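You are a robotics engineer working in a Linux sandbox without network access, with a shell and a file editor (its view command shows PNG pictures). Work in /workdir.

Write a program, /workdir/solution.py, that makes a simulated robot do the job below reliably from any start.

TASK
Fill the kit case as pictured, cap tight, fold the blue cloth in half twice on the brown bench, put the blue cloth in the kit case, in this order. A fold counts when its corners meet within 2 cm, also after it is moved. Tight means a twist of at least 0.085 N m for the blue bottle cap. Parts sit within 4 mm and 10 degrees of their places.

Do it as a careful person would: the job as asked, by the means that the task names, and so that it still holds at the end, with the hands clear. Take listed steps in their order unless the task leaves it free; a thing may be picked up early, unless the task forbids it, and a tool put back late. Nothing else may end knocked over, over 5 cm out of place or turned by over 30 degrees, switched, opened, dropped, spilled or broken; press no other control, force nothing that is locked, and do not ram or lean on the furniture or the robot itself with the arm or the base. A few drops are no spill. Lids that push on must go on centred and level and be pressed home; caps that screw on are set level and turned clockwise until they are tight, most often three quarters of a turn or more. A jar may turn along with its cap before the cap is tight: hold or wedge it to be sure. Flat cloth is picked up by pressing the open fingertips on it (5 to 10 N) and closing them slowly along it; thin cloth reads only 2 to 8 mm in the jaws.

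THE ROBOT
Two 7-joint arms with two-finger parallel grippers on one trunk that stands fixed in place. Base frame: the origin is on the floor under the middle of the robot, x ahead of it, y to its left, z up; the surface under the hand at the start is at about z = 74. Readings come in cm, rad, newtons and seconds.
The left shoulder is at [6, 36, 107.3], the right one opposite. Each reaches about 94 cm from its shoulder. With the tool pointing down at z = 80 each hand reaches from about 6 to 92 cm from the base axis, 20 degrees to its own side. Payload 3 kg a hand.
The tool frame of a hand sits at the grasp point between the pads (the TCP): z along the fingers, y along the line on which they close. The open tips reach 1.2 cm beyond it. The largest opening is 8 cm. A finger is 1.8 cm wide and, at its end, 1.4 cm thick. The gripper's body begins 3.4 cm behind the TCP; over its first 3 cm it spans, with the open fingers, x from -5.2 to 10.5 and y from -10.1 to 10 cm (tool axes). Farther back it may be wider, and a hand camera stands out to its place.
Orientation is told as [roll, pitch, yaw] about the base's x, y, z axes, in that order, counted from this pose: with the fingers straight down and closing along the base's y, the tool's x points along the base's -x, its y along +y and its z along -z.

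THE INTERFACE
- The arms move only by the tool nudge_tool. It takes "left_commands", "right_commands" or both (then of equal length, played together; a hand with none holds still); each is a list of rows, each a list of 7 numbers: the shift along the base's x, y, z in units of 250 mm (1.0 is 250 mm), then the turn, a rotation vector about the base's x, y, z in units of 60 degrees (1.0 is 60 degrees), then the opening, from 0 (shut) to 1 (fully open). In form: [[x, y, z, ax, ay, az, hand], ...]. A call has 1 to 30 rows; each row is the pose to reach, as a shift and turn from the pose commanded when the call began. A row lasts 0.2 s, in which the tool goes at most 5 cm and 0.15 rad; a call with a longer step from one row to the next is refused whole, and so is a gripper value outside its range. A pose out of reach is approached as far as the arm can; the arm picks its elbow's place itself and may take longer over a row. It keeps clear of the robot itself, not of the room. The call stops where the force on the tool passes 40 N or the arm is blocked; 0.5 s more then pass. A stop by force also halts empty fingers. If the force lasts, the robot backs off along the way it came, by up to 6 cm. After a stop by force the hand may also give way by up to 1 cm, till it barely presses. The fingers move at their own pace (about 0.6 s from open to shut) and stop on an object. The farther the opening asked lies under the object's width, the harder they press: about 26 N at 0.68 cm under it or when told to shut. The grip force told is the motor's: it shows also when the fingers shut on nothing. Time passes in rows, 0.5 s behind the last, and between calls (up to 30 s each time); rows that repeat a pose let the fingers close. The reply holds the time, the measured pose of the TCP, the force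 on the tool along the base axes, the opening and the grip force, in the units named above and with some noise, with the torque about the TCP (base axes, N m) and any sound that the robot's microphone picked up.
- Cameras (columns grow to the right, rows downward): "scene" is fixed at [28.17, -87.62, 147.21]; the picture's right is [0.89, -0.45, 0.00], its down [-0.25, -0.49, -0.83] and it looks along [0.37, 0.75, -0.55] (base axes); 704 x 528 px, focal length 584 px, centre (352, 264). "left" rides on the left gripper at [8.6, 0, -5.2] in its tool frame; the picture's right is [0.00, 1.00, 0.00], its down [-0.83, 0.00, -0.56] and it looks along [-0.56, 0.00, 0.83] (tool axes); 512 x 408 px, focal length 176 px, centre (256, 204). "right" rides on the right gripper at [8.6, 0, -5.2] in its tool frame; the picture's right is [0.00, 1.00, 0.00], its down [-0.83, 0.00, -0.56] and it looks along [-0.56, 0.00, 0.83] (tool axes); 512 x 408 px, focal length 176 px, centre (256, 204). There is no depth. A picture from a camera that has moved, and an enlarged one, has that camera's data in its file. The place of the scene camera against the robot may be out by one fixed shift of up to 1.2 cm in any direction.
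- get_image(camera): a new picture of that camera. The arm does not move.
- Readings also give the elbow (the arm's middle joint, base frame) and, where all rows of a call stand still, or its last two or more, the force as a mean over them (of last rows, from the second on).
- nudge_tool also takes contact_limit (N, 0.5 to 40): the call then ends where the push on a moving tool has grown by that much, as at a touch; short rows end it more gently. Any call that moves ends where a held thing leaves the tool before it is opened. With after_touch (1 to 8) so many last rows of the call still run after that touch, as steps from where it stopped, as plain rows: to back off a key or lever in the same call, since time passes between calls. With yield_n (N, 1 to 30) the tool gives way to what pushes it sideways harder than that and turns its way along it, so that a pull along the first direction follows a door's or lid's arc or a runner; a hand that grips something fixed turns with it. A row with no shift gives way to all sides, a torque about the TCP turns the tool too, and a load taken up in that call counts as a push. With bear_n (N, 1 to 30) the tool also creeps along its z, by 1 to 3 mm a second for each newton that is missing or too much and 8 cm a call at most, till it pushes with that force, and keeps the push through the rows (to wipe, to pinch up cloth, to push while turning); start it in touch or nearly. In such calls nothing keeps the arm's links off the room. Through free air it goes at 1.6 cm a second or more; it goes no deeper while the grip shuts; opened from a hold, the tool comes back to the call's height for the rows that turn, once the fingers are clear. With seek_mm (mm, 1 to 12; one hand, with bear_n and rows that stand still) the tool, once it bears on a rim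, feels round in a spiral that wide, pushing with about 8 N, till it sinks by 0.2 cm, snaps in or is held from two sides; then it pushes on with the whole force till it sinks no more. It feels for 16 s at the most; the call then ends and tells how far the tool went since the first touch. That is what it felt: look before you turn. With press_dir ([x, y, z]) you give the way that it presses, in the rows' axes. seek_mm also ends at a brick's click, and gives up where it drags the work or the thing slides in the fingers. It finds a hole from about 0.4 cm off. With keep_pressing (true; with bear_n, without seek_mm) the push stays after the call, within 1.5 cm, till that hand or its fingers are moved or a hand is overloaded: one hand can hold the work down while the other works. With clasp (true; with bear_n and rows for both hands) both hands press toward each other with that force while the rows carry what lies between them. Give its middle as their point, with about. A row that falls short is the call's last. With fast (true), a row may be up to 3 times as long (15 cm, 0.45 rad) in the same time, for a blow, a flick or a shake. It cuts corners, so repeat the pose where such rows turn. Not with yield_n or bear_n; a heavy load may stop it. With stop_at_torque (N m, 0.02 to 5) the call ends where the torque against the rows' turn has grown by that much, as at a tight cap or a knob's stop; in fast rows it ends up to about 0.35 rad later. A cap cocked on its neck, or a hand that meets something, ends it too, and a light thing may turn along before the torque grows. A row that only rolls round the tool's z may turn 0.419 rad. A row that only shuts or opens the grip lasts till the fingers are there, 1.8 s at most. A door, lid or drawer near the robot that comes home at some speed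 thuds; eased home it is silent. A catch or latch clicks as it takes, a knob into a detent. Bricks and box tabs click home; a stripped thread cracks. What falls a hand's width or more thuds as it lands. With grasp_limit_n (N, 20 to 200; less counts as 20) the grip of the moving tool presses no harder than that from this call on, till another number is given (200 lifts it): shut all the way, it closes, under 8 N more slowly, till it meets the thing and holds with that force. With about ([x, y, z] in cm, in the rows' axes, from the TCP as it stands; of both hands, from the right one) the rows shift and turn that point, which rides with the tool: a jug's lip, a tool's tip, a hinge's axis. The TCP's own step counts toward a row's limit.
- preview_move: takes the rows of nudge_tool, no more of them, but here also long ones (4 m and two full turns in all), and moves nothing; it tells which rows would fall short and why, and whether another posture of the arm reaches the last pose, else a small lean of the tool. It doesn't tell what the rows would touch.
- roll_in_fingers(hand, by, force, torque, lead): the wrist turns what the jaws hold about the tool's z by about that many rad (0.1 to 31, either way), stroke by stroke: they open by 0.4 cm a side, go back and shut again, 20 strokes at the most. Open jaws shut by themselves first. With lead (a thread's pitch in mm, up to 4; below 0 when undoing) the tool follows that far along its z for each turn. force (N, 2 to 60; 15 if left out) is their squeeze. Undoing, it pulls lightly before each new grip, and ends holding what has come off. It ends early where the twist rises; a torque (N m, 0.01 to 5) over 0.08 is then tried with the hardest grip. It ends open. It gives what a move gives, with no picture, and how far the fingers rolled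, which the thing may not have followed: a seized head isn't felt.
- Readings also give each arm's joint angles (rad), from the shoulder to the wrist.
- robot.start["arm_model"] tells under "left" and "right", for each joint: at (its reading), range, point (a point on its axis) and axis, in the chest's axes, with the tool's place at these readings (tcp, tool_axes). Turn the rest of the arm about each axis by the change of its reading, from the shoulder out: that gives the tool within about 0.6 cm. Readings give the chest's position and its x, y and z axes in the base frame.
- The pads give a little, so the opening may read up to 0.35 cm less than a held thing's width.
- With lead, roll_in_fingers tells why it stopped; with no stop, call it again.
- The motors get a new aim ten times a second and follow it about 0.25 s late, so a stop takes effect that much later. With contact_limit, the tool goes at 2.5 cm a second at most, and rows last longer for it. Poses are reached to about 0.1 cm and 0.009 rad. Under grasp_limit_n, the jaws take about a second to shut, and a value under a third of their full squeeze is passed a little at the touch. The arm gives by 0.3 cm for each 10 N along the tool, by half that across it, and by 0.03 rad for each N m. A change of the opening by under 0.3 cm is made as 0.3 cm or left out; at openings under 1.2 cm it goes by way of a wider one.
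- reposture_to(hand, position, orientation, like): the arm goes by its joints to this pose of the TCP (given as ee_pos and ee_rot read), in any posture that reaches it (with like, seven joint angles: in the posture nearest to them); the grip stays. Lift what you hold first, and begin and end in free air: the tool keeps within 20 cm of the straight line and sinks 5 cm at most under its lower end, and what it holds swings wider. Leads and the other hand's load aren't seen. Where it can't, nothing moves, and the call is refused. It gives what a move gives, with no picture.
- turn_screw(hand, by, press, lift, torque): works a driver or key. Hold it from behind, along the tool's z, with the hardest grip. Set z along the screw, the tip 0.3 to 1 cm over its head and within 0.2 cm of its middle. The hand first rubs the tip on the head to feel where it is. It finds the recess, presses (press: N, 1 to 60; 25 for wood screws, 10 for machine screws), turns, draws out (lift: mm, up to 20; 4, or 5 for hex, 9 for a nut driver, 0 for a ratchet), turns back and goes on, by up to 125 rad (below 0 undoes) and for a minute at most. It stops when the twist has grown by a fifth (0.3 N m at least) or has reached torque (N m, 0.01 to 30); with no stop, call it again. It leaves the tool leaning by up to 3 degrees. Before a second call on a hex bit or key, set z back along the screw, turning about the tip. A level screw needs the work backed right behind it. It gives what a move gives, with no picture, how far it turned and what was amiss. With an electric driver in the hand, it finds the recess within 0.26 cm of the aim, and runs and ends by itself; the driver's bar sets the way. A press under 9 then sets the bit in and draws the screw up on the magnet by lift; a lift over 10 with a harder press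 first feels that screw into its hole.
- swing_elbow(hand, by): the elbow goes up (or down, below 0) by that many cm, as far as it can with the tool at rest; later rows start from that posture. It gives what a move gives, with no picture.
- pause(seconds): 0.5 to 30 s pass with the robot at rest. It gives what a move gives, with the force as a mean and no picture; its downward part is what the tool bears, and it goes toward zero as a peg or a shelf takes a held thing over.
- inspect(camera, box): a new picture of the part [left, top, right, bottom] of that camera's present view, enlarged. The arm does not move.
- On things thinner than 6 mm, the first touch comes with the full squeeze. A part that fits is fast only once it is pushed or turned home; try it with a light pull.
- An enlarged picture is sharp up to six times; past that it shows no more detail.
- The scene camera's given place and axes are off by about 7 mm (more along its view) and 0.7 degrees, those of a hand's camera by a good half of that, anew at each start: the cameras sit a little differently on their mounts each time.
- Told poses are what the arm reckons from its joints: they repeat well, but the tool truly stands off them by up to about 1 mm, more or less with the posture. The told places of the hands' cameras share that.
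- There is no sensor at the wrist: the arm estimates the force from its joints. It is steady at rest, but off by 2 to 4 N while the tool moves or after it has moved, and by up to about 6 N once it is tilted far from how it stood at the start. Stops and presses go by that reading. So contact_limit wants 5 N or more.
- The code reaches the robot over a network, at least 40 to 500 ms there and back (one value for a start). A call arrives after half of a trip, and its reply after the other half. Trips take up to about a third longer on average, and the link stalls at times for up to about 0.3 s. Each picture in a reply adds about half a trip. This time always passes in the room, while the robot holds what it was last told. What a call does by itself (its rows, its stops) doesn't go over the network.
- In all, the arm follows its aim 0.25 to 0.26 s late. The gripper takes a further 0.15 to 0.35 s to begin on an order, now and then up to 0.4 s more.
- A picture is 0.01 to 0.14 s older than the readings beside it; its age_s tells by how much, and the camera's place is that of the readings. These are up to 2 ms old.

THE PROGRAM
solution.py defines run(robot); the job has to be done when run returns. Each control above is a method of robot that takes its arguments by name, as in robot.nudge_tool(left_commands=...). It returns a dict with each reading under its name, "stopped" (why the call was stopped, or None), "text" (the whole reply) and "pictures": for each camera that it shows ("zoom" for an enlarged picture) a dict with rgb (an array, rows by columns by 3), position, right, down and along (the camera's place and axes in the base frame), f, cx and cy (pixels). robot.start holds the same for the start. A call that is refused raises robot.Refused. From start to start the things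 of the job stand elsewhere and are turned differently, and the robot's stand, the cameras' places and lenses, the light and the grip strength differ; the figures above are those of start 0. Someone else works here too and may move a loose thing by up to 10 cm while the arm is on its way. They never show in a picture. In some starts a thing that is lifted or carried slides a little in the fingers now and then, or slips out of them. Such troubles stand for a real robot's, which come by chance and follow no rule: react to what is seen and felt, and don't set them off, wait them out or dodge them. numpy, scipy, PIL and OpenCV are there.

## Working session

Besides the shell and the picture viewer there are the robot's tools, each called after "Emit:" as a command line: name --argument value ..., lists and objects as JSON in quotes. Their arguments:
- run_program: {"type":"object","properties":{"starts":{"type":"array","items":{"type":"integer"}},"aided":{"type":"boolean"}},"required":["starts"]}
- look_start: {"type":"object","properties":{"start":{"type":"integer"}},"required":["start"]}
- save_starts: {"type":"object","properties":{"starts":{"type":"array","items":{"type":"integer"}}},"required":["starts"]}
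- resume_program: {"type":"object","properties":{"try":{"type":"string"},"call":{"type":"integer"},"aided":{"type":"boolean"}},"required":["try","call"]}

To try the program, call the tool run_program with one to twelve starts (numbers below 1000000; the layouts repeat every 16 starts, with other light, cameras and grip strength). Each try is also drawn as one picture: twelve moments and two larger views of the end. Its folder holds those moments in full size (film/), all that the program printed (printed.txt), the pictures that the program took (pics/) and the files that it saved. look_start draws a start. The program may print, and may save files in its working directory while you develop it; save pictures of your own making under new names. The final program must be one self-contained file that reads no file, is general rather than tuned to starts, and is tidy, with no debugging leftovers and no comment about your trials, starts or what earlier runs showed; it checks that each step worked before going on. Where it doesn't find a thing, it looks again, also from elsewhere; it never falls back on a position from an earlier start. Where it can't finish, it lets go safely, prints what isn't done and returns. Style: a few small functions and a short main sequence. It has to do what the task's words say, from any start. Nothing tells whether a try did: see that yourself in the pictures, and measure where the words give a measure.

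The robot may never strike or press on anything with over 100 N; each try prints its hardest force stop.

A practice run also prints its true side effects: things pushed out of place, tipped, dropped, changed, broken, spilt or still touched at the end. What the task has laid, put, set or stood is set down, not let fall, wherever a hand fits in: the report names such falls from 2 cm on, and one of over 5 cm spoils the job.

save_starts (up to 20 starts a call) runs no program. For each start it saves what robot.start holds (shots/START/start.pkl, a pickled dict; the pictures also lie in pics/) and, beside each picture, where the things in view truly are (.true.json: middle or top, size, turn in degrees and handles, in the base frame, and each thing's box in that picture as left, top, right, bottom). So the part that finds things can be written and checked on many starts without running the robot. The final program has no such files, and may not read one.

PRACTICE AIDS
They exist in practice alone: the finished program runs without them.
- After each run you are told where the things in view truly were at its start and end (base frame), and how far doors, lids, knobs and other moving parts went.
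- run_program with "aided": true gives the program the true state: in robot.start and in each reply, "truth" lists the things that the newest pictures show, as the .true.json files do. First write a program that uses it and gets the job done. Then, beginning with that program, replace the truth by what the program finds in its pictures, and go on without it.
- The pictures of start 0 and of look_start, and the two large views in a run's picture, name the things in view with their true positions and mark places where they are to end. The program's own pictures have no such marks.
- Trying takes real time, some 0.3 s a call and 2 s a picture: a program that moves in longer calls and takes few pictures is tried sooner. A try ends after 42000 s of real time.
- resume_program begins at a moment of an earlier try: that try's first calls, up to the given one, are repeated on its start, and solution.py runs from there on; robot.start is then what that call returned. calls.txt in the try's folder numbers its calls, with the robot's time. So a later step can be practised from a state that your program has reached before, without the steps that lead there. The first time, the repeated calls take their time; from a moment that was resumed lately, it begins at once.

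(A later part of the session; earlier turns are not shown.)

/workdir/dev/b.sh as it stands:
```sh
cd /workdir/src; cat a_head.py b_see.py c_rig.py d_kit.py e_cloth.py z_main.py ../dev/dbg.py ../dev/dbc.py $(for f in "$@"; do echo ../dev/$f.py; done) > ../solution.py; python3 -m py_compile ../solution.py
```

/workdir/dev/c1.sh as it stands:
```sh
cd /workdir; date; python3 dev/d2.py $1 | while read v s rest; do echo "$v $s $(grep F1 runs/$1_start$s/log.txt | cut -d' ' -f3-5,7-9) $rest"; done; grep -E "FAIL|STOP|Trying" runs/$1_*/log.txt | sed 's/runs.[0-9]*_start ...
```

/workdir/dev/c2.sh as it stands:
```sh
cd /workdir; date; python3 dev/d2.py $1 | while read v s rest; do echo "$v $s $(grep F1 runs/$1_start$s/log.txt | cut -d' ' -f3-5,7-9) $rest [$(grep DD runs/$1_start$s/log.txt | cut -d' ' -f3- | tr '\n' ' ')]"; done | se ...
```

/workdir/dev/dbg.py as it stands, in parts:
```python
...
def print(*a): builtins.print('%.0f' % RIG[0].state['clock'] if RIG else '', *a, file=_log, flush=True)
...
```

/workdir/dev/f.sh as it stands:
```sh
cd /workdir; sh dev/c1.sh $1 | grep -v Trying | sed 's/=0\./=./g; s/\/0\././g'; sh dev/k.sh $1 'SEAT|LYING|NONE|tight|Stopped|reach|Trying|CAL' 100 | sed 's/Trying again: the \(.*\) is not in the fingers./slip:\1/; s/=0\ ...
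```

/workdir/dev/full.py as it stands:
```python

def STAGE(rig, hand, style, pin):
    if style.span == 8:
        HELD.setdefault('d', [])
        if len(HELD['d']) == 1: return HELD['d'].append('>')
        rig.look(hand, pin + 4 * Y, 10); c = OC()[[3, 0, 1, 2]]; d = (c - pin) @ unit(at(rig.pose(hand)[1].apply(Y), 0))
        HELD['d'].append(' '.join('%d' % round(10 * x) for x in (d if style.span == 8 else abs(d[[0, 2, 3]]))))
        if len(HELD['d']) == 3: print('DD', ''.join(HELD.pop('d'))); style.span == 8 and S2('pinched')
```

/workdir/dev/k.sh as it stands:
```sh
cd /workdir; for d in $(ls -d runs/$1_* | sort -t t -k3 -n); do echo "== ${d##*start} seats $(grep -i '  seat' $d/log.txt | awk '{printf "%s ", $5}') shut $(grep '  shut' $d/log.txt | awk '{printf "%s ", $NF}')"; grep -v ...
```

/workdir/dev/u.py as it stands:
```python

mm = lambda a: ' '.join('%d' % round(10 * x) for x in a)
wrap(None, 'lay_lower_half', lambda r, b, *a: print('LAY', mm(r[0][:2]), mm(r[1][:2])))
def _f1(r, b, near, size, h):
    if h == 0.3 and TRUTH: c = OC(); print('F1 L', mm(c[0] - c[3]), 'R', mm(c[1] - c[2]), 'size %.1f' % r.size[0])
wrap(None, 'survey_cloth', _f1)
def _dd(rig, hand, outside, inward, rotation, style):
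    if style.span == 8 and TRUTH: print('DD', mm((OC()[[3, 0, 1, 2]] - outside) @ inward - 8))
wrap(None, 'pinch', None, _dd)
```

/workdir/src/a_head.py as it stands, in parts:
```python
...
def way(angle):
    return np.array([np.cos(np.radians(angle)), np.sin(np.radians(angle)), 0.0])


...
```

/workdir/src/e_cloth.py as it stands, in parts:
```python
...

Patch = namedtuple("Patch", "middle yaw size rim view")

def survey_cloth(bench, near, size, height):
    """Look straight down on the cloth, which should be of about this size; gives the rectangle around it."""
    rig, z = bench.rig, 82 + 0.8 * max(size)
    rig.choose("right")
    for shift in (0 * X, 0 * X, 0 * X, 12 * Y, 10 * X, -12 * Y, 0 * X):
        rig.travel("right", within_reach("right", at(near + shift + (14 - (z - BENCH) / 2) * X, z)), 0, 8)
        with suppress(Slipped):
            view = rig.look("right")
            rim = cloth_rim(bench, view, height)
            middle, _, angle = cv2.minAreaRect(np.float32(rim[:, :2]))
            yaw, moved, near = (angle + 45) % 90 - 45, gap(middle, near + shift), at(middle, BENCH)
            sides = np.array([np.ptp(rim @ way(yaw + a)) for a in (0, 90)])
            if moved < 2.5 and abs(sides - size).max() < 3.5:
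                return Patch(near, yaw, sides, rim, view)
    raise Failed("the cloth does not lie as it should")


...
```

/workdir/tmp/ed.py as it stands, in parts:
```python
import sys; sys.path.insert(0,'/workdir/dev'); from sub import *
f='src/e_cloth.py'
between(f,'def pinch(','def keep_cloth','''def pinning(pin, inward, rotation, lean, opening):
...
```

```bash
cd /workdir; sh dev/c2.sh 194 | head -24; echo; sh dev/f.sh 194 | tail -13; for d in runs/194_*; do tail -1 $d/printed.txt; done | sort | uniq -c
```

```text
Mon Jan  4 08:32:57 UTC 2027
- 352 L 1 -3 R 4 8 B -3 -5 -6|1 0 -4 =1.1 C -4 -1 -2|-2 -4 -15 =1.6 t1.4/.15=.38 t0.7/.24=.61 s1.5 1.5 1.0 1.0 > -5 -2 -7|-2 -4 -11 =1.4 > -5 -1 -7|-1 -2 -6 =1.1 [88 89 88 84 ]
- 353 L -5 -4 R 8 4 B -7 -4 -6|-3 -2 -7 =1.2 C -7 1 -5|-4 -4 -17 =1.8 t1.5/.19=.46 t0.6/.27=.63 s1.6 1.6 .1 > -7 1 1|-4 -2 2 =1.2 [89 85 86 81 ]
- 354 L 4 0 R 6 7 B 1 -5 -6|2 -3 -7 =1.4 C -2 7 -2|-1 -1 -15 =1.7 t1.8/.11=.49 t0.4/.27=.43 s1.5 1.5 .4 > -3 6 -2|-1 0 -3 =1.0 [89 91 86 82 ]
- 355 L -5 -4 R 7 4 B -7 -9 -11|-2 1 -5 =1.5 C -6 1 -2|-2 -3 -14 =1.5 t1.7/.13=.49 t0.7/.23=.53 s0.2 [87 85 87 81 ]
- 356 L 3 0 R 6 7 B -1 -3 -5|1 1 -2 =.7 C 0 9 0|-1 -1 -14 =1.6 t1.3/.16=.41 t0.6/.26=.61 s1.4 1.4 .2 > -1 7 1|0 1 3 =.8 [86 87 87 84 ]
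- 357 L -5 -4 R 7 4 B -9 -7 -11|-1 0 -6 =1.6 C -4 6 0|-1 -2 -15 =1.6 t1.3/.00=.32 t0.5/.22=.56 s1.5 1.5 .2 > -4 5 2|0 -1 3 =1.0 [88 87 88 82 ]
- 358 L 3 -4 R 11 4 B -1 -1 -6|-3 -1 -9 =1.3 C 2 8 3|-2 -3 -14 =1.5 t1.3/.15=.41 t0.9/.28=.6 s1.5 1.5 .3 > 1 8 5|-2 -2 0 =1.0 [90 87 89 81 ]
- 359 L 12 0 R 6 8 B 3 1 -2|3 1 -7 =1.3 C -1 6 -1|-4 -4 -18 =1.9 t1.6/.17=.34 t0.5/.17=.63 s1.8 1.8 .5 > -1 6 -1|-4 -3 -5 =.8 [89 92 90 82 ]
- 360 L -1 -3 R 7 5 B -4 -3 -7|-1 6 -3 =1.0 C -2 3 -2|-2 -2 -16 =1.8 t1.2/.19=.31 t0.7/.26=.46 s1.5 1.5 .7 .7 > -3 2 -5|-1 -1 -7 =1.1 > -3 2 -4|-1 -1 -6 =1.0 [84 82 89 80 ]
- 361 L 9 0 R 5 8 B -1 -7 -8|2 -5 -7 =1.2 C -1 7 0|0 -1 -14 =1.5 t1.4/.12=.5 t0.8/.30=.39 s1.4 1.4 .6 > -1 7 0|-1 -2 -5 =.9 [88 90 83 81 ]
- 362 L 1 -3 R 8 5 B -3 -4 -6|-1 -5 -10 =1.4 C -1 6 0|-2 -2 -16 =1.7 t1.2/.16=.51 t0.3/.31=.7 s1.6 1.6 .6 > -2 5 -2|-1 0 -5 =.9 [90 89 85 80 ]
- 363 L 7 -1 R 5 8 B -2 -4 -7|0 -4 -9 =1.5 C -2 9 2|0 -1 -13 =1.5 t1.4/.23=.31 t0.7/.27=.36 s1.4 1.4 .4 > -2 10 3|-1 0 -3 =1.4 [90 90 86 81 ]
352 Trying again: the cap is not in the fingers.
353 STOP #139 stopped in row 2 (right hand): the force on the tool passed its limit at 47 N (the readings are 
354 Trying again: the lid is not in the fingers.
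357 Trying again: the cap is not in the fingers.
357 STOP #138 stopped in row 7 (right hand): the force on the tool passed its limit at 40 N (the readings are 
357 STOP #196 stopped in row 12 (right hand): the held thing left the tool; the commanded pose is now the meas
357 Trying again: the pot is not in the fingers.
358 STOP #252 stopped in row 5 (left hand): the force on the tool passed its limit at 53 N (the readings are f
359 STOP #130 stopped in row 23 (right hand): the held thing left the tool; the commanded pose is now the meas
359 Trying again: the pot is not in the fingers.
359 STOP #153 stopped in row 9 (right hand): the held thing left the tool; the commanded pose is now the measu


352 1 3 1 1 1 t0.7.15=.23 t0.6.15=.23 ; slip:cap
353 1 2 1 1 1 t0.6.16=.23 t0.5.17=.23 
354 1 1 1 13 7 t0.4.18=.22 t0.5.13=.24 ; slip:lid; SEAT lid True 13 [80.17 80.3 79.8 ] [0. 0.05] 0.90; SEAT brush True 7 [83.28 83.27 80.87] [ 0.08 -0.11] 0.99
355 1 3 1 1 1 t0.5.14=.23 t0.5.13=.23 
356 1 1 1 2 7 t0.6.15=.23 t0.5.18=.22 ; SEAT brush True 7 [83.19 83.3 80.87] [ 0.13 -0.03] 0.99
357 1 1 3 1 1 t0.4.15=.21 t0.1.09=.21 ; slip:cap; tight False [ 64.72 -25.44 81.66]; tight False [ 64.82 -25.34 81.33]; slip:pot
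358 1 1 1 1 1 t0.6.19=.19 t0.2.16=.19 
359 1 1 1 1 2 t0.2.12=.22 t0.2.17=.21 ; slip:pot; slip:pot
360 1 1 1 1 1 t0.2.16=.23 t0.3.15=.22 ; tight False [ 64.69 -25.29 81.5 ]; slip:pot
361 1 5 5 1 1 t0.5.21=.24 t0.4.16=.21 ; SEAT cap True 5 [83.01 83.04 82.12] [ 0.14 -0.16] 1.14; SEAT pot True 5 [80.71 80.82 78.5 ] [ 0.09 -0.08] 0.62
362 1 5 1 1 1 t0.3.18=.22 t0.5.14=.24 ; slip:bottle; SEAT cap True 5 [82.97 82.96 82.05] [ 0.03 -0.02] 1.16; slip:pot
363 1 4 1 1 1 t0.2.18=.23 t0.4.20=.21 ; SEAT cap True 4 [83.1 83.1 82.23] [ 0.05 -0.05] 1.17
```

```bash
cd /workdir; grep -n -B6 -A4 "STOP #252" runs/194_start358/log.txt | cut -c1-220; echo; grep -n -B4 -A3 "STOP #139" runs/194_start353/log.txt | cut -c1-220; sed -n '250,255p' runs/194_start358/calls.txt | cut -c1-260;  sed -n '137,141p' runs/194_start353/calls.txt | cut -c1-260
```

```text
9-345   seat lid True 1 [79.56] [ 0.14 -0.02] 0.84
10-345   #173 heard: snap
11-370 locate #184 left brush [0.08 0.05] 13 
12-411 locate #205 right brush [ 0.07 -0.02] 82 
13-444   seat brush True 1 [80.98] [ 0.02 -0.06] 0.99
14-482   shut #242 right t0.6/0.19=0.19
15:504 STOP #252 stopped in row 5 (left hand): the force on the tool passed its limit at 53 N (the readings are from after the stop); the commanded
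16-513   shut #256 left t0.2/0.16=0.19
17-524 LAY 325 128 326 -175
18-544 f1err [ 0.3 -0.4  0.1] [1.1 0.4 0.1] [16.1 30.9]
19-544 F1 L 3 -4 1 R 11 4 1 size 16.1

2-102 locate #62 right bottle [-0.01 -0.04] 65 
3-129   seat bottle True 1 [78.83] [-0.05 -0.05] 0.52
4-149 locate #89 right cap [-0.05  0.03] 41 
5-184   seat cap True 2 [82.95 82.05] [-0.09 -0.06] 1.19
6:230 STOP #139 stopped in row 2 (right hand): the force on the tool passed its limit at 47 N (the readings are from after the stop); the commande
7-245 locate #147 left pot [0.05 0.07] -8 
8-275 locate #163 right pot [-0.02 -0.01] 66 
9-303   seat pot True 1 [78.44] [ 0.02 -0.13] 0.66
250 501.9 s nudge_tool
251 503.5 s nudge_tool
252 506.7 s nudge_tool
253 507.9 s nudge_tool
254 509.2 s nudge_tool
255 510.4 s nudge_tool
137 229.5 s nudge_tool
138 230.2 s nudge_tool
139 231.2 s nudge_tool
140 232.7 s nudge_tool
141 233.5 s reposture_to
```

View /workdir/runs/194_start358/film.png

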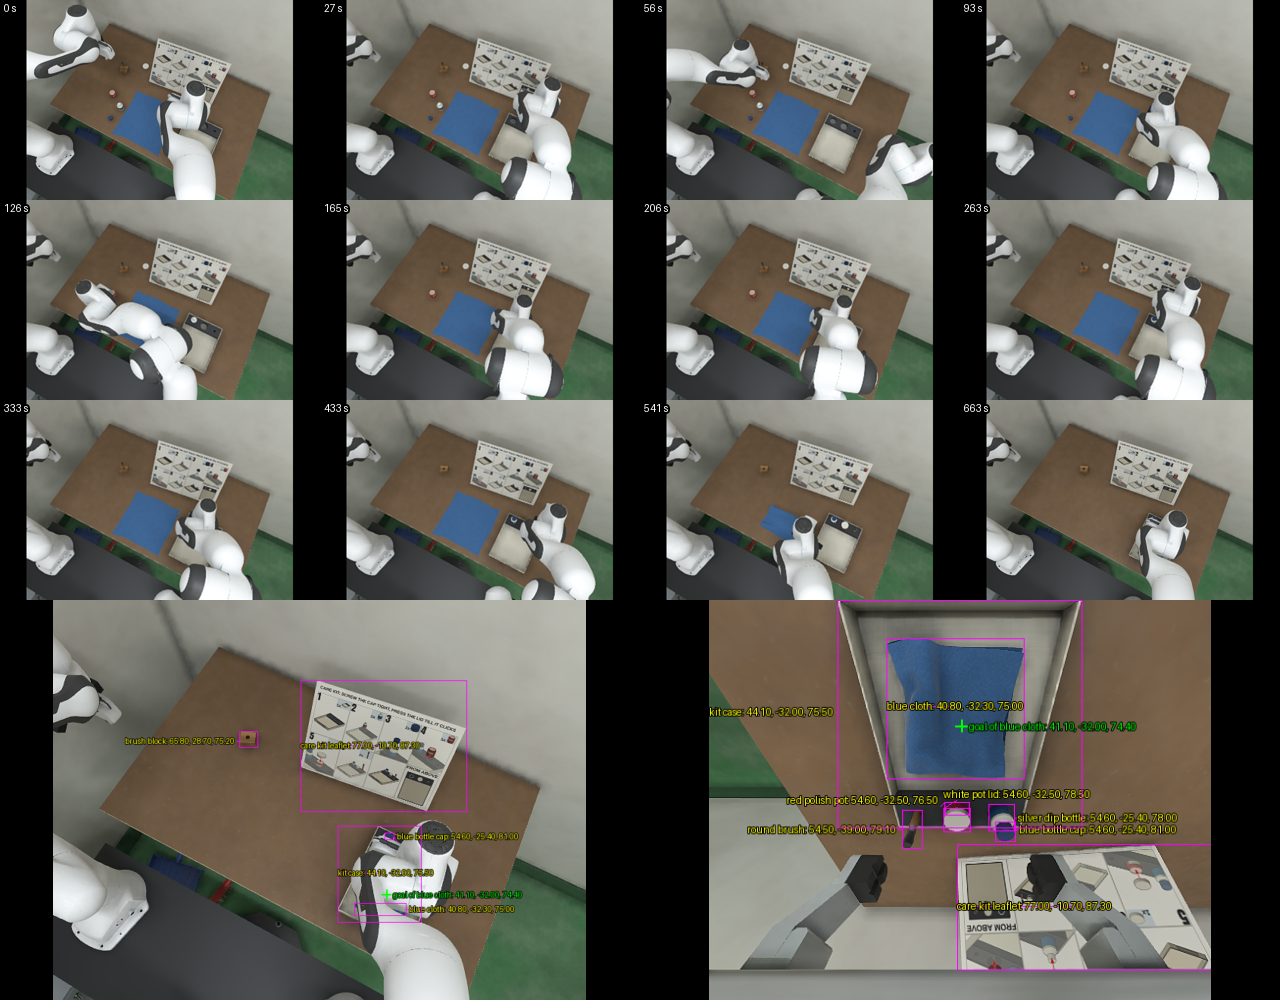

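```bash
cd /workdir; ls runs/194_start358 runs/194_start358/film | head -30; cat dev/dbg.py | head -70
```

```text
runs/194_start358:
calls.txt
film
film.png
log.txt
pics
printed.txt
solution.py

runs/194_start358/film:
00_0s.png
01_27s.png
02_56s.png
03_93s.png
04_126s.png
05_165s.png
06_206s.png
07_263s.png
08_333s.png
09_433s.png
10_541s.png
11_663s.png


import os, builtins, functools
_log = open('log.txt', 'w'); TRUTH = {}; RIG = []
import re; VAR = int((re.findall(r'start(\d+)', os.getcwd()) or [0])[-1])//16
np.set_printoptions(precision=2, suppress=True, linewidth=200)
def print(*a): builtins.print('%.0f' % RIG[0].state['clock'] if RIG else '', *a, file=_log, flush=True)
def _note(r):
    for t in r.get('truth') or []:
        if 'centre' in t and t['name'] != 'brush block': TRUTH[t['name'].split()[-1]] = t
class Spy:
    def __init__(s, robot): s.r = robot; s.start = robot.start; s.Refused = robot.Refused; s.n = 0; _note(robot.start)
    def __getattr__(s, name):
        def call(**kw):
            r = getattr(s.r, name)(**kw); _note(r); s.n += 1
            st = r.get('stopped') or ''
            if st and 'as much as was asked' not in st and 'torque grew' not in st: print('STOP #%d' % s.n, st[:130])
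            for l in r['text'].split('\n'):
                if l.startswith('heard') or 'out of reach' in l or 'seek_mm' in kw and ('felt' in l or 'sank' in l or 'seek' in l): print('  #%d' % s.n, l[:170])
            return r
        return call
_init = Rig.__init__
def _i(s, robot): _init(s, Spy(robot)); RIG.append(s)
Rig.__init__ = _i
def wrap(owner, name, after=None, before=None):
    f = getattr(owner, name) if owner else globals()[name]
    def g(*a, **k):
        if before: before(*a)
        r = f(*a, **k)
        if after: after(r, *a)
        return r
    setattr(owner, name, g) if owner else globals().__setitem__(name, g)
def terr(n, p): return (p[:2]-TRUTH[n]['centre'][:2]) if n in TRUTH else p[:2]
def tstate(n): return '%s %s tilt %s yaw %s' % (n, TRUTH[n]['centre'], TRUTH[n]['tilt'], TRUTH[n]['yaw']) if n in TRUTH else n
HELD = {}
wrap(Rig, 'calibrate', lambda r, s, h, *a: r or print('CAL FAILED', h))
wrap(Bench, 'search', lambda r, s, n: TRUTH and np.abs(terr(n, r)).max() > 1 and print('search #%d' % s.rig.robot.n, n, terr(n, r)))
wrap(Bench, 'locate', lambda r, s, h, n: print('locate #%d' % s.rig.robot.n, h, n, *(('NONE', tstate(n)) if r is None else (terr(n, r[0].place), int(r[1]), 'LYING %.0f' % r[0].yaw if r[0].lying else ''))))
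def _hold(r, rig, h, n, foot):
    p, R = rig.pose(h); d = R.inv().apply(r[1]) - foot
    if r[2] is None or abs(r[2]) > 3.5 or abs(d).max() > 0.25: print('  HOLD #%d' % rig.robot.n, n, d, r[2], *(('true', R.inv().apply(TRUTH[n]['centre']-p)+THINGS[n].height/2*Z-foot, TRUTH[n]['tilt']) if TRUTH else ()))
wrap(None, 'check_hold', _hold)
LOWS = []; SEEN = []
wrap(None, 'lower', lambda r, *a: LOWS.append(r))
wrap(None, 'see_seat', lambda r, v, e, p: SEEN.append('%s %.2f' % ((r[0]-p)[:2], r[1])))
wrap(None, 'seat', lambda r, b, n, *a: print('  seat' if r and len(LOWS) < 4 else '  SEAT', n, r, len(LOWS), np.array(LOWS[-3:]), SEEN[-1]), lambda *a: LOWS.clear())
wrap(None, 'tight', lambda r, rig: r or print('  tight', r, rig.pose('right')[0]))
wrap(Bench, 'shows_packed', lambda r, s, n: r or print('  NOT PACKED', tstate(n)))
def _j(r, s, h):
    j = np.array(s.state[h + '_joint angles'])
    if max(abs(j[2]), abs(j[4])) > 0.7 and not np.allclose(HELD.get(h, 0), j, atol=.25): print('  JOINTS #%d' % s.robot.n, h, j); HELD[h] = j
```

```bash
cd /workdir; cat > solution.py <<'E'
def run(robot):
    print(robot.start["text"][:1500])
    robot.get_image(camera="scene"); robot.get_image(camera="left")
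E
```

```text
(no output)
```

Emit:
resume_program --try "194_start358" --call 252

```text
start 358: the program ran to its end; ended at 508 s after 2 calls; force stops 1, the hardest at 53 N; side effects: silver cloth is still touched; picture: runs/195_start358/film.png
truly, at the start (base frame, cm): silver dip bottle middle [42.4, 17.3, 77.6], turned 95.0 degrees; red polish pot middle [47.6, 25.9, 76.1], turned 19.0 degrees; round brush middle [65.8, 28.7, 79.2], turned 113.0 degrees; blue bottle cap middle [33.7, 19.5, 74.8], turned 112.0 degrees; white pot lid middle [74.8, 17.6, 74.5], turned -156.0 degrees; blue cloth middle [42.4, -1.1, 74.0], its own corners [[26.3, 14.2, 74.1], [27.1, -16.1, 74.1], [57.5, -15.8, 74.1], [56.7, 14.4, 74.1]], 100% lying open; brown bench top [59.0, -2.0, 74.0], turned -90.0 degrees; kit case top [41.0, -32.0, 74.4], turned -90.0 degrees; kit case middle [44.0, -32.0, 75.5], turned -90.0 degrees; care kit leaflet middle [77.3, -9.7, 87.3], turned -85.0 degrees; brush block middle [65.8, 28.7, 75.2], turned -67.0 degrees
truly, at the end (base frame, cm): silver dip bottle middle [54.6, -25.4, 78.0], turned 73.0 degrees; red polish pot middle [54.6, -32.5, 76.5], turned 36.0 degrees; round brush middle [54.5, -39.0, 79.1], turned 105.0 degrees; blue bottle cap middle [54.6, -25.4, 81.0], turned -98.0 degrees; white pot lid middle [54.6, -32.5, 78.5], turned -65.0 degrees; blue cloth middle [37.9, -1.3, 74.2], its own corners [[24.6, 13.7, 74.1], [26.4, -16.0, 74.5], [52.9, -15.9, 74.1], [51.4, 14.4, 74.1]], 94% lying open; brown bench top [59.0, -2.0, 74.0], turned -90.0 degrees; kit case top [41.1, -32.0, 74.4], turned -90.0 degrees; kit case middle [44.1, -32.0, 75.5], turned -90.0 degrees; brush block middle [65.8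, 28.7, 75.2], turned -67.0 degrees
clock: 506.7
left_ee_pos: [24.67, 11.44, 75.38]
left_ee_rot: [0.009, 0.0, -1.562]
left_contact_force: [1.9, 0.0, 1.7]
left_mean force: [0.48, -0.11, 5.86]
left_moment: [-0.05, 0.15, 0.14]
left_width: 0.19
left_finger_force: 42.8
left_joint angles: [0.934, 0.305, 0.07, 2.923, 0.297, -0.096, -0.857]
left_elbow: [15.91, 21.72, 135.0]
right_ee_pos: [26.7, -13.55, 75.67]
right_ee_rot: [-0.002, -0.002, 1.581]
right_contact_force: [-0.1, 1.4, -0.6]
right_mean force: [-0.93, -0.01, -0.5]
right_moment: [0.14, -0.04, -0.19]
right_width: 0.19
right_finger_force: 43.3
right_joint angles: [0.824, 0.297, -0.152, 2.909, -0.6, -0.079, -0.304]
right_elbow: [18.5, -24.31, 135.12]
left joints allow a turn about the tool's z of: [4.014, -3.665]
chest position: [0.01, -0.0, 107.31]
chest axes: [[1.0, 0.0, 0.0], [0.0, 1.0, 0.0], [0.0, 0.0, 1.0]]
stops so far: 1, the hardest at 53 N
stopped in row 5 (left hand): the force on the tool passed its limit at 53 N (the readings are from after the stop); the commanded pose is now the measured one
```

```bash
cd /workdir; grep -n "\.size" dev/dbc.py dev/u.py dev/dbg.py dev/full.py | cut -c1-200; python3 - <<'E'
def sub(f, a, b):
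    s = open(f).read(); assert s.count(a) == 1, (f, a, s.count(a)); open(f, 'w').write(s.replace(a, b))
f = 'src/e_cloth.py'
sub(f, '"middle yaw size rim view"', '"middle yaw rim view"')
sub(f, 'Patch(near, yaw, sides, rim, view)', 'Patch(near, yaw, rim, view)')
open('dev/dbc.py', 'a').write("\nPatch.size = property(lambda s: np.array([np.ptp(s.rim @ way(s.yaw + a)) for a in (0, 90)]))\n")
E
cat > dev/final.sh <<'E'
cd /workdir/src; cat a_head.py b_see.py c_rig.py d_kit.py e_cloth.py z_main.py > ../solution.py; python3 -m py_compile ../solution.py; python3 -m pyflakes ../solution.py 2>/dev/null; wc -l ../solution.py
E
sh dev/final.sh; grep -n "open(\|truth\|TRUTH\|P\[" solution.py | head; awk 'length>135' solution.py | wc -l
```

```text
dev/dbc.py:4:    if 'cloth' not in TRUTH: return print(tag, r and r.size.round(1))
dev/dbc.py:6:    print(tag, 'x', *['%4.1f' % v for v in d[:, 0]], ' y', *['%4.1f' % v for v in d[:, 1]], ' z', *['%3.1f' % v for v in d[:, 2]], 'top %.1f' % (t['top_z']-74), r and r.size.round(1), 'SP
dev/dbc.py:11:    if h == 0.3: print('f1err', *((OC()[0]-OC()[3]).round(1), (OC()[1]-OC()[2]).round(1)) if TRUTH else (), r.size.round(1))
dev/u.py:5:    if h == 0.3 and TRUTH: c = OC(); print('F1 L', mm(c[0] - c[3]), 'R', mm(c[1] - c[2]), 'size %.1f' % r.size[0])
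1239 ../solution.py
4
```

Emit:
run_program --starts '[364,365,366,367,368,369,370,371,372,373,374,375]'

```text
start 364: the program ran to its end; ended at 614 s after 340 calls; force stops 0; side effects: none; picture: runs/196_start364/film.png
truly, at the start (base frame, cm): silver dip bottle middle [64.6, 27.9, 77.6], turned -18.0 degrees; red polish pot middle [48.7, 21.5, 76.1], turned 161.0 degrees; round brush middle [70.7, 20.5, 79.2], turned 67.0 degrees; blue bottle cap middle [58.5, 32.6, 74.8], turned -101.0 degrees; white pot lid middle [44.9, 28.4, 74.5], turned -148.0 degrees; blue cloth middle [49.7, -7.0, 74.0], its own corners [[31.3, 5.4, 74.1], [37.2, -24.3, 74.1], [67.1, -18.9, 74.1], [61.2, 10.8, 74.1]], 100% lying open; brown bench top [64.0, -7.0, 74.0], turned -90.0 degrees; kit case top [46.0, -37.0, 74.4], turned -90.0 degrees; kit case middle [49.0, -37.0, 75.5], turned -90.0 degrees; brush block middle [70.7, 20.5, 75.2], turned -113.0 degrees; care kit leaflet middle [84.4, -12.3, 87.3], turned -87.0 degrees
truly, at the end (base frame, cm): silver dip bottle middle [59.8, -30.6, 78.0], turned -55.0 degrees; red polish pot middle [59.7, -37.8, 76.5], turned 177.0 degrees; round brush middle [59.7, -44.2, 79.1], turned 63.0 degrees; blue bottle cap middle [59.8, -30.6, 81.0], turned 53.0 degrees; white pot lid middle [59.7, -37.8, 78.5], turned -137.0 degrees; blue cloth middle [45.9, -37.7, 75.0], its own corners [[38.8, -30.4, 74.6], [39.5, -30.4, 74.8], [38.8, -30.6, 74.9], [38.9, -30.4, 74.5]], 24% lying open; brown bench top [64.0, -7.0, 74.0], turned -90.0 degrees; kit case top [46.2, -37.1, 74.4], turned -91.0 degrees; kit case middle [49.2, -37.1, 75.5], turned -91.0 degrees; care kit leaflet middle [84.4, -12.3, 87.3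], turned -87.0 degrees
The job is done.

start 365: the program ran to its end; ended at 699 s after 355 calls; force stops 0; side effects: none; picture: runs/196_start365/film.png
truly, at the start (base frame, cm): silver dip bottle middle [49.0, 33.4, 77.6], turned 43.0 degrees; red polish pot middle [53.9, 23.8, 76.1], turned -135.0 degrees; round brush middle [63.9, 19.2, 79.2], turned 95.0 degrees; blue bottle cap middle [47.2, 21.2, 74.8], turned 39.0 degrees; white pot lid middle [64.5, 34.8, 74.5], turned 169.0 degrees; blue cloth middle [57.0, -3.2, 74.0], its own corners [[39.2, 10.2, 74.1], [43.6, -19.8, 74.1], [73.7, -16.0, 74.1], [69.4, 13.9, 74.1]], 100% lying open; brown bench top [69.0, -2.0, 74.0], turned -90.0 degrees; kit case top [51.0, -32.0, 74.4], turned -90.0 degrees; brush block middle [63.9, 19.2, 75.2], turned -85.0 degrees; kit case middle [54.0, -32.0, 75.5], turned -90.0 degrees; care kit leaflet middle [88.5, 1.6, 87.3], turned -79.0 degrees
truly, at the end (base frame, cm): silver dip bottle middle [64.6, -25.5, 78.0], turned -5.0 degrees; red polish pot middle [64.7, -32.6, 76.5], turned -105.0 degrees; round brush middle [64.7, -39.1, 79.1], turned 104.0 degrees; blue bottle cap middle [64.6, -25.5, 81.0], turned -128.0 degrees; white pot lid middle [64.7, -32.6, 78.5], turned 161.0 degrees; blue cloth middle [50.8, -31.5, 75.0], its own corners [[43.6, -24.1, 74.6], [44.6, -24.1, 75.0], [44.0, -24.6, 75.2], [43.8, -24.0, 74.5]], 25% lying open; brown bench top [69.0, -2.0, 74.0], turned -90.0 degrees; kit case top [51.2, -32.0, 74.4], turned -90.0 degrees; kit case middle [54.2, -32.0, 75.5], turned -90.0 degrees
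Trying again: the pot is not in the fingers.
The job is done.

start 366: the program ran to its end; ended at 622 s after 333 calls; force stops 0; side effects: none; picture: runs/196_start366/film.png
truly, at the start (base frame, cm): silver dip bottle middle [62.8, 29.0, 77.6], turned -15.0 degrees; red polish pot middle [58.5, 36.8, 76.1], turned 176.0 degrees; round brush middle [51.1, 27.1, 79.2], turned 98.0 degrees; blue bottle cap middle [31.4, 29.9, 74.8], turned -59.0 degrees; white pot lid middle [40.1, 24.7, 74.5], turned -43.0 degrees; blue cloth middle [43.3, 0.8, 74.0], its own corners [[28.4, 17.2, 74.1], [27.0, -13.0, 74.1], [57.3, -15.0, 74.1], [58.7, 15.2, 74.1]], 100% lying open; brown bench top [54.0, -2.0, 74.0], turned -90.0 degrees; kit case top [36.0, -32.0, 74.4], turned -90.0 degrees; care kit leaflet middle [70.1, -4.0, 87.3], turned -90.0 degrees; brush block middle [51.1, 27.1, 75.2], turned -82.0 degrees; kit case middle [39.0, -32.0, 75.5], turned -90.0 degrees
truly, at the end (base frame, cm): silver dip bottle middle [49.7, -25.4, 78.0], turned -33.0 degrees; red polish pot middle [49.6, -32.5, 76.5], turned 147.0 degrees; round brush middle [49.6, -39.0, 79.1], turned 79.0 degrees; blue bottle cap middle [49.7, -25.4, 81.0], turned 76.0 degrees; white pot lid middle [49.6, -32.5, 78.5], turned -20.0 degrees; blue cloth middle [35.4, -31.2, 75.1], its own corners [[28.1, -23.8, 74.5], [29.3, -23.5, 75.0], [28.8, -24.0, 75.2], [31.7, -23.7, 74.6]], 24% lying open; brown bench top [54.0, -2.0, 74.0], turned -90.0 degrees; kit case top [36.1, -32.0, 74.4], turned -90.0 degrees; kit case middle [39.1, -32.0, 75.5], turned -90.0 degrees; brush block middle [51.0, 27.2, 75.2], turned -82.0 degrees; care kit leaflet middle [70.1, -4.0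, 87.3], turned -90.0 degrees
The job is done.

start 367: the program ran to its end; ended at 711 s after 340 calls; force stops 0; side effects: none; picture: runs/196_start367/film.png
truly, at the start (base frame, cm): silver dip bottle middle [58.3, 35.1, 77.6], turned 6.0 degrees; red polish pot middle [40.8, 33.1, 76.1], turned 111.0 degrees; round brush middle [58.0, 19.9, 79.2], turned 88.0 degrees; blue bottle cap middle [33.4, 16.9, 74.8], turned -130.0 degrees; white pot lid middle [25.6, 20.6, 74.5], turned 136.0 degrees; blue cloth middle [41.8, -2.0, 74.0], its own corners [[24.9, 12.4, 74.1], [27.4, -17.7, 74.1], [57.7, -15.8, 74.1], [55.2, 14.3, 74.1]], 100% lying open; brown bench top [54.0, -2.0, 74.0], turned -90.0 degrees; kit case top [36.0, -32.0, 74.4], turned -90.0 degrees; care kit leaflet middle [73.2, -14.8, 87.3], turned -95.0 degrees; brush block middle [58.0, 19.9, 75.2], turned -92.0 degrees; kit case middle [39.0, -32.0, 75.5], turned -90.0 degrees
truly, at the end (base frame, cm): silver dip bottle middle [49.7, -25.5, 78.0], turned -42.0 degrees; red polish pot middle [49.5, -32.7, 76.5], turned 100.0 degrees; round brush middle [49.6, -39.0, 79.1], turned 76.0 degrees; blue bottle cap middle [49.7, -25.5, 81.0], turned 4.0 degrees; white pot lid middle [49.5, -32.7, 78.5], turned 135.0 degrees; blue cloth middle [35.9, -32.3, 75.0], its own corners [[28.0, -25.7, 74.7], [29.1, -25.6, 75.1], [29.0, -25.3, 75.3], [28.4, -25.5, 74.5]], 24% lying open; brown bench top [54.0, -2.0, 74.0], turned -90.0 degrees; kit case top [36.2, -32.1, 74.4], turned -90.0 degrees; kit case middle [39.2, -32.1, 75.5], turned -90.0 degrees; care kit leaflet middle [73.2, -14.8, 87.3], turned -95.0 degrees
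The job is done.

start 368: the program ran to its end; ended at 794 s after 392 calls; force stops 0; side effects: none; picture: runs/196_start368/film.png
truly, at the start (base frame, cm): silver dip bottle middle [71.6, 45.4, 77.6], turned 162.0 degrees; red polish pot middle [42.6, 40.7, 76.1], turned 57.0 degrees; round brush middle [70.7, 36.8, 79.2], turned 89.0 degrees; blue bottle cap middle [42.3, 31.1, 74.8], turned 29.0 degrees; white pot lid middle [52.6, 33.1, 74.5], turned 79.0 degrees; blue cloth middle [51.8, 6.5, 74.0], its own corners [[35.5, 21.6, 74.1], [36.8, -8.7, 74.1], [67.1, -8.0, 74.1], [65.9, 22.2, 74.1]], 100% lying open; brown bench top [64.0, 8.0, 74.0], turned -90.0 degrees; kit case top [46.0, -22.0, 74.4], turned -90.0 degrees; kit case middle [49.0, -22.0, 75.5], turned -90.0 degrees; care kit leaflet middle [84.4, -3.9, 87.3], turned -85.0 degrees; brush block middle [70.7, 36.8, 75.2], turned -91.0 degrees
truly, at the end (base frame, cm): silver dip bottle middle [59.7, -15.5, 78.0], turned -153.0 degrees; red polish pot middle [59.6, -22.7, 76.5], turned 41.0 degrees; round brush middle [59.6, -29.1, 79.1], turned 80.0 degrees; blue bottle cap middle [59.7, -15.5, 81.0], turned 128.0 degrees; white pot lid middle [59.6, -22.7, 78.5], turned 75.0 degrees; blue cloth middle [45.8, -23.6, 75.0], its own corners [[38.3, -16.7, 74.6], [39.2, -16.6, 74.9], [38.7, -16.5, 75.2], [38.8, -16.8, 74.5]], 25% lying open; brown bench top [64.0, 8.0, 74.0], turned -90.0 degrees; kit case top [46.2, -22.1, 74.4], turned -90.0 degrees; kit case middle [49.2, -22.1, 75.5], turned -90.0 degrees; care kit leaflet middle [84.4, -3.9, 87.3], turned -85.0 degrees; brush block middle [70.7, 36.8, 75.2], turned -91.0 degrees
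The job is done.

start 369: the program ran to its end; ended at 703 s after 400 calls; force stops 0; side effects: none; picture: runs/196_start369/film.png
truly, at the start (base frame, cm): silver dip bottle middle [55.4, 30.1, 77.6], turned 78.0 degrees; red polish pot middle [65.5, 22.0, 76.1], turned 85.0 degrees; round brush middle [71.9, 18.4, 79.2], turned 70.0 degrees; blue bottle cap middle [52.2, 22.5, 74.8], turned 43.0 degrees; white pot lid middle [76.3, 31.2, 74.5], turned -166.0 degrees; blue cloth middle [60.6, -1.2, 74.0], its own corners [[44.3, 13.9, 74.1], [45.5, -16.3, 74.1], [75.9, -15.7, 74.1], [74.7, 14.5, 74.1]], 100% lying open; brown bench top [79.0, -2.0, 74.0], turned -90.0 degrees; kit case top [61.0, -32.0, 74.4], turned -90.0 degrees; kit case middle [64.0, -32.0, 75.5], turned -90.0 degrees; brush block middle [71.9, 18.4, 75.2], turned -110.0 degrees
truly, at the end (base frame, cm): silver dip bottle middle [74.7, -25.5, 78.0], turned 8.0 degrees; red polish pot middle [74.6, -32.5, 76.5], turned 117.0 degrees; round brush middle [74.6, -38.9, 79.1], turned 104.0 degrees; blue bottle cap middle [74.7, -25.5, 81.0], turned -171.0 degrees; white pot lid middle [74.6, -32.5, 78.5], turned -158.0 degrees; blue cloth middle [60.8, -32.4, 75.0], its own corners [[53.2, -25.4, 74.7], [54.1, -25.4, 75.1], [54.1, -25.1, 75.2], [53.5, -25.4, 74.6]], 25% lying open; brown bench top [79.0, -2.0, 74.0], turned -90.0 degrees; kit case top [61.1, -31.9, 74.4], turned -90.0 degrees; kit case middle [64.1, -32.0, 75.5], turned -90.0 degrees
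The job is done.

start 370: the program ran to its end; ended at 733 s after 344 calls; force stops 0; side effects: none; picture: runs/196_start370/film.png
truly, at the start (base frame, cm): silver dip bottle middle [42.5, 35.9, 77.6], turned 15.0 degrees; red polish pot middle [39.1, 20.5, 76.1], turned -105.0 degrees; round brush middle [58.3, 29.7, 79.2], turned 72.0 degrees; blue bottle cap middle [45.2, 17.8, 74.8], turned 147.0 degrees; white pot lid middle [51.2, 25.2, 74.5], turned -174.0 degrees; blue cloth middle [47.2, -3.1, 74.0], its own corners [[30.1, 11.1, 74.1], [33.0, -19.0, 74.1], [63.3, -16.7, 74.1], [60.4, 13.4, 74.1]], 100% lying open; brown bench top [59.0, -2.0, 74.0], turned -90.0 degrees; kit case top [41.0, -32.0, 74.4], turned -90.0 degrees; brush block middle [58.3, 29.7, 75.2], turned -108.0 degrees; care kit leaflet middle [77.0, 8.0, 87.3], turned -101.0 degrees; kit case middle [44.0, -32.0, 75.5], turned -90.0 degrees
truly, at the end (base frame, cm): silver dip bottle middle [54.7, -25.5, 78.0], turned 116.0 degrees; red polish pot middle [54.6, -32.7, 76.5], turned -95.0 degrees; round brush middle [54.6, -39.1, 79.1], turned 44.0 degrees; blue bottle cap middle [54.7, -25.5, 81.0], turned 10.0 degrees; white pot lid middle [54.6, -32.7, 78.5], turned 171.0 degrees; blue cloth middle [40.9, -32.9, 75.1], its own corners [[33.1, -26.8, 74.5], [34.5, -25.1, 75.3], [34.0, -25.5, 75.2], [34.0, -26.4, 74.5]], 25% lying open; brown bench top [59.0, -2.0, 74.0], turned -90.0 degrees; kit case top [41.1, -32.1, 74.4], turned -90.0 degrees; kit case middle [44.1, -32.1, 75.5], turned -90.0 degrees; brush block middle [58.3, 29.7, 75.2], turned -108.0 degrees
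Trying again: the lid is not in the fingers.
The job is done.

start 371: the program ran to its end; ended at 752 s after 440 calls; force stops 0; side effects: none; picture: runs/196_start371/film.png
truly, at the start (base frame, cm): silver dip bottle middle [39.7, 26.0, 77.6], turned 147.0 degrees; red polish pot middle [69.7, 16.2, 76.2], turned 85.0 degrees; round brush middle [51.9, 34.2, 79.2], turned 119.0 degrees; blue bottle cap middle [64.9, 40.7, 74.8], turned 70.0 degrees; white pot lid middle [40.7, 39.1, 74.5], turned 68.0 degrees; blue cloth middle [57.2, 5.3, 74.0], its own corners [[40.7, 20.2, 74.1], [42.4, -10.1, 74.1], [72.7, -9.0, 74.1], [71.1, 21.2, 74.1]], 100% lying open; brown bench top [64.0, 3.0, 74.0], turned -90.0 degrees; kit case top [46.0, -27.0, 74.4], turned -90.0 degrees; care kit leaflet middle [83.7, -9.0, 87.3], turned -94.0 degrees; kit case middle [49.0, -27.0, 75.5], turned -90.0 degrees; brush block middle [51.9, 34.2, 75.2], turned -61.0 degrees
truly, at the end (base frame, cm): silver dip bottle middle [59.8, -20.4, 78.0], turned -95.0 degrees; red polish pot middle [59.7, -27.5, 76.5], turned 113.0 degrees; round brush middle [59.5, -34.0, 79.1], turned 117.0 degrees; blue bottle cap middle [59.8, -20.4, 81.0], turned -9.0 degrees; white pot lid middle [59.7, -27.5, 78.5], turned 61.0 degrees; blue cloth middle [45.8, -27.0, 75.0], its own corners [[38.4, -20.0, 74.6], [39.2, -20.1, 75.2], [38.9, -19.8, 75.4], [38.3, -20.0, 74.5]], 25% lying open; brown bench top [64.0, 3.0, 74.0], turned -90.0 degrees; kit case top [46.2, -26.9, 74.4], turned -91.0 degrees; kit case middle [49.2, -26.9, 75.5], turned -91.0 degrees; brush block middle [51.9, 34.2, 75.2], turned -61.0 degrees; care kit leaflet middle [83.7, -9.0, 87.3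], turned -94.0 degrees
The job is done.

start 372: the program ran to its end; ended at 804 s after 376 calls; force stops 0; side effects: none; picture: runs/196_start372/film.png
truly, at the start (base frame, cm): silver dip bottle middle [42.5, 38.1, 77.6], turned -62.0 degrees; red polish pot middle [51.6, 26.2, 76.1], turned -141.0 degrees; round brush middle [58.8, 34.0, 79.2], turned 97.0 degrees; blue bottle cap middle [57.8, 26.9, 74.8], turned -94.0 degrees; white pot lid middle [41.2, 30.7, 74.5], turned 141.0 degrees; blue cloth middle [49.1, 2.2, 74.0], its own corners [[33.4, 17.9, 74.1], [33.5, -12.4, 74.1], [63.8, -12.9, 74.1], [63.8, 17.4, 74.1]], 100% lying open; brown bench top [64.0, 3.0, 74.0], turned -90.0 degrees; kit case top [46.0, -27.0, 74.4], turned -90.0 degrees; brush block middle [58.8, 34.0, 75.2], turned -83.0 degrees; kit case middle [49.0, -27.0, 75.5], turned -90.0 degrees; care kit leaflet middle [85.5, 14.3, 87.3], turned -95.0 degrees
truly, at the end (base frame, cm): silver dip bottle middle [59.7, -20.4, 78.0], turned -115.0 degrees; red polish pot middle [59.6, -27.6, 76.5], turned -152.0 degrees; round brush middle [59.6, -34.0, 79.1], turned 83.0 degrees; blue bottle cap middle [59.7, -20.4, 81.0], turned 105.0 degrees; white pot lid middle [59.6, -27.6, 78.5], turned 149.0 degrees; blue cloth middle [46.1, -25.6, 74.9], its own corners [[39.4, -17.8, 74.6], [39.9, -17.9, 75.0], [39.5, -18.0, 75.2], [40.4, -17.7, 74.5]], 26% lying open; brown bench top [64.0, 3.0, 74.0], turned -90.0 degrees; kit case top [46.2, -27.0, 74.4], turned -90.0 degrees; kit case middle [49.2, -27.0, 75.5], turned -90.0 degrees; brush block middle [58.8, 34.0, 75.2], turned -83.0 degrees
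The job is done.

start 373: the program ran to its end; ended at 588 s after 268 calls; force stops 0; side effects: none; picture: runs/196_start373/film.png
truly, at the start (base frame, cm): silver dip bottle middle [51.9, 21.6, 77.6], turned 180.0 degrees; red polish pot middle [71.7, 29.1, 76.1], turned -112.0 degrees; round brush middle [54.9, 28.2, 79.2], turned 83.0 degrees; blue bottle cap middle [68.2, 20.0, 74.8], turned -161.0 degrees; white pot lid middle [49.5, 36.3, 74.5], turned -71.0 degrees; blue cloth middle [60.0, -1.9, 74.0], its own corners [[43.7, 13.2, 74.1], [45.0, -17.1, 74.1], [75.3, -16.3, 74.1], [74.1, 13.9, 74.1]], 100% lying open; brown bench top [69.0, -2.0, 74.0], turned -90.0 degrees; kit case top [51.0, -32.0, 74.4], turned -90.0 degrees; brush block middle [54.9, 28.2, 75.2], turned -97.0 degrees; kit case middle [54.0, -32.0, 75.5], turned -90.0 degrees; care kit leaflet middle [88.3, 3.5, 87.3], turned -96.0 degrees
truly, at the end (base frame, cm): silver dip bottle middle [64.7, -25.3, 78.0], turned 156.0 degrees; red polish pot middle [64.4, -32.5, 76.5], turned -116.0 degrees; round brush middle [54.9, 28.2, 79.2], turned 83.0 degrees; blue bottle cap middle [64.7, -25.3, 81.0], turned -47.0 degrees; white pot lid middle [57.1, -27.5, 74.9], turned -134.0 degrees; blue cloth middle [60.0, -1.9, 74.0], its own corners [[43.7, 12.9, 74.1], [45.0, -17.1, 74.1], [75.3, -16.3, 74.1], [74.0, 13.9, 74.1]], 100% lying open; brown bench top [69.0, -2.0, 74.0], turned -90.0 degrees; kit case top [51.1, -31.9, 74.4], turned -90.0 degrees; kit case middle [54.1, -31.9, 75.5], turned -90.0 degrees; brush block middle [54.9, 28.2, 75.2], turned -97.0 degrees
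Trying again: the pot is not in the fingers.
Trying again: the lid is not in the fingers.
Stopped, as the lid is not in sight. Not done: filling the case, the first fold, the second fold, putting the cloth in the case.

start 374: the program ran to its end; ended at 1002 s after 673 calls; force stops 0; side effects: none; picture: runs/196_start374/film.png
truly, at the start (base frame, cm): silver dip bottle middle [42.4, 17.3, 77.6], turned 95.0 degrees; red polish pot middle [47.6, 25.9, 76.1], turned 19.0 degrees; round brush middle [65.8, 28.7, 79.2], turned 113.0 degrees; blue bottle cap middle [33.7, 19.5, 74.8], turned 112.0 degrees; white pot lid middle [74.8, 17.6, 74.5], turned -156.0 degrees; blue cloth middle [42.4, -1.1, 74.0], its own corners [[26.3, 14.2, 74.1], [27.1, -16.1, 74.1], [57.5, -15.8, 74.1], [56.7, 14.4, 74.1]], 100% lying open; brown bench top [59.0, -2.0, 74.0], turned -90.0 degrees; kit case top [41.0, -32.0, 74.4], turned -90.0 degrees; brush block middle [65.8, 28.7, 75.2], turned -67.0 degrees; care kit leaflet middle [77.3, -9.7, 87.3], turned -85.0 degrees; kit case middle [44.0, -32.0, 75.5], turned -90.0 degrees
truly, at the end (base frame, cm): silver dip bottle middle [54.8, -25.5, 78.0], turned 70.0 degrees; red polish pot middle [54.7, -32.7, 76.5], turned 38.0 degrees; round brush middle [54.7, -39.1, 79.1], turned 104.0 degrees; blue bottle cap middle [54.8, -25.5, 81.0], turned -103.0 degrees; white pot lid middle [54.7, -32.7, 78.5], turned -80.0 degrees; blue cloth middle [40.8, -32.1, 75.0], its own corners [[33.1, -25.4, 74.6], [33.9, -25.3, 75.0], [33.5, -25.3, 75.2], [33.3, -25.3, 74.6]], 25% lying open; brown bench top [59.0, -2.0, 74.0], turned -90.0 degrees; kit case top [41.2, -32.1, 74.4], turned -90.0 degrees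; kit case middle [44.2, -32.1, 75.5], turned -90.0 degrees; care kit leaflet middle [76.7, -12.0, 87.3], turned -82.0 degrees; brush block middle [65.8, 28.7, 75.2], turned -67.0 degrees
Trying again: the cap is not in the fingers.
Trying again: the pot is not in the fingers.
Trying again: the lid is not in the fingers.
The job is done.

start 375: the program ran to its end; ended at 712 s after 345 calls; force stops 0; side effects: none; picture: runs/196_start375/film.png
truly, at the start (base frame, cm): silver dip bottle middle [37.9, 48.3, 77.6], turned 138.0 degrees; red polish pot middle [33.7, 35.4, 76.1], turned 39.0 degrees; round brush middle [59.0, 23.6, 79.2], turned 81.0 degrees; blue bottle cap middle [48.4, 21.5, 74.8], turned -63.0 degrees; white pot lid middle [31.5, 24.7, 74.5], turned -101.0 degrees; blue cloth middle [36.0, 3.5, 74.0], its own corners [[19.8, 18.6, 74.1], [20.9, -11.6, 74.1], [51.3, -11.0, 74.1], [50.1, 19.2, 74.1]], 100% lying open; brown bench top [54.0, 3.0, 74.0], turned -90.0 degrees; kit case top [36.0, -27.0, 74.4], turned -90.0 degrees; brush block middle [59.0, 23.6, 75.2], turned -99.0 degrees; kit case middle [39.0, -27.0, 75.5], turned -90.0 degrees; care kit leaflet middle [76.8, -5.4, 87.3], turned -91.0 degrees
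truly, at the end (base frame, cm): silver dip bottle middle [49.7, -20.4, 78.0], turned 74.0 degrees; red polish pot middle [49.6, -27.6, 76.5], turned 39.0 degrees; round brush middle [49.6, -34.0, 79.1], turned 75.0 degrees; blue bottle cap middle [49.7, -20.4, 81.0], turned 108.0 degrees; white pot lid middle [49.6, -27.6, 78.5], turned -98.0 degrees; blue cloth middle [36.0, -27.7, 75.0], its own corners [[28.5, -20.9, 74.6], [29.5, -20.7, 74.7], [29.0, -20.4, 74.8], [28.7, -20.7, 74.5]], 25% lying open; brown bench top [54.0, 3.0, 74.0], turned -90.0 degrees; kit case top [36.1, -27.0, 74.4], turned -90.0 degrees; kit case middle [39.1, -27.0, 75.5], turned -90.0 degrees; care kit leaflet middle [76.8, -5.4, 87.3], turned -91.0 degrees
Trying again: the pot is not in the fingers.
The job is done.
```

```bash
cd /workdir; cp solution.py dev/fallback_196.py; cat dev/pp.py; for s in 373 366 370; do ls runs/196_start$s/pics | grep png | tr '\n' ' ' | sed 's/_zoom.png//g'; echo; done
```

```text
import sys,glob,cv2,numpy as np
W=int(sys.argv[1]); cols=1600//W; ims=[]
for a in sys.argv[2:]:
    r,k=a.split(':')
    d=glob.glob(f'/workdir/runs/{r.replace("_","_start")}')[0]
    for i in k.split(','):
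        if i[0]=='f': f=sorted(glob.glob(d+'/film/*.png')+glob.glob(d+'/film/*.jpg'))[int(i[1:])]
        else:
            calls=[l.split() for l in open(d+'/calls.txt')]; n=sum(1 for c in calls if int(c[0])<=int(i) and c[-1] in('inspect','get_image'))
            f=[f for f in sorted(glob.glob(d+'/pics/*.png'),key=lambda f:int(f.split('/')[-1].split('_')[0])) if '/000_' not in f][n-1]
        im=cv2.resize(cv2.imread(f),(W,W*4//5),interpolation=cv2.INTER_AREA); cv2.putText(im,r+':'+i,(3,14),0,.5,(0,255,255),1); ims.append(im)
cols=min(cols,len(ims))
while len(ims)%cols: ims.append(ims[0]*0)
cv2.imwrite('/workdir/tmp/a.png',np.vstack([np.hstack(ims[i:i+cols]) for i in range(0,len(ims),cols)]))
000_left.png 000_right.png 000_scene.png 004 006 009 011 014 016 020 024 027 029 032 034 037 040 042 048 064 080 086 100 110 123 161 166 180 185 187 201 210 224 236 240 254 263 278 283 285 287 289 291 293 298 302 306 310 
000_left.png 000_right.png 000_scene.png 004 006 009 011 014 016 019 023 025 028 030 033 035 038 040 043 055 066 078 094 097 113 161 166 178 187 197 209 213 225 237 242 252 261 276 288 291 293 295 303 312 313 321 325 328 330 344 349 352 354 369 379 
000_left.png 000_right.png 000_scene.png 004 006 009 011 014 016 019 023 025 028 030 033 035 038 040 043 056 067 085 100 102 115 171 173 187 194 197 209 213 215 229 237 250 261 264 278 285 300 310 312 314 322 332 333 339 343 345 347 361 366 369 371 384 391 
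```

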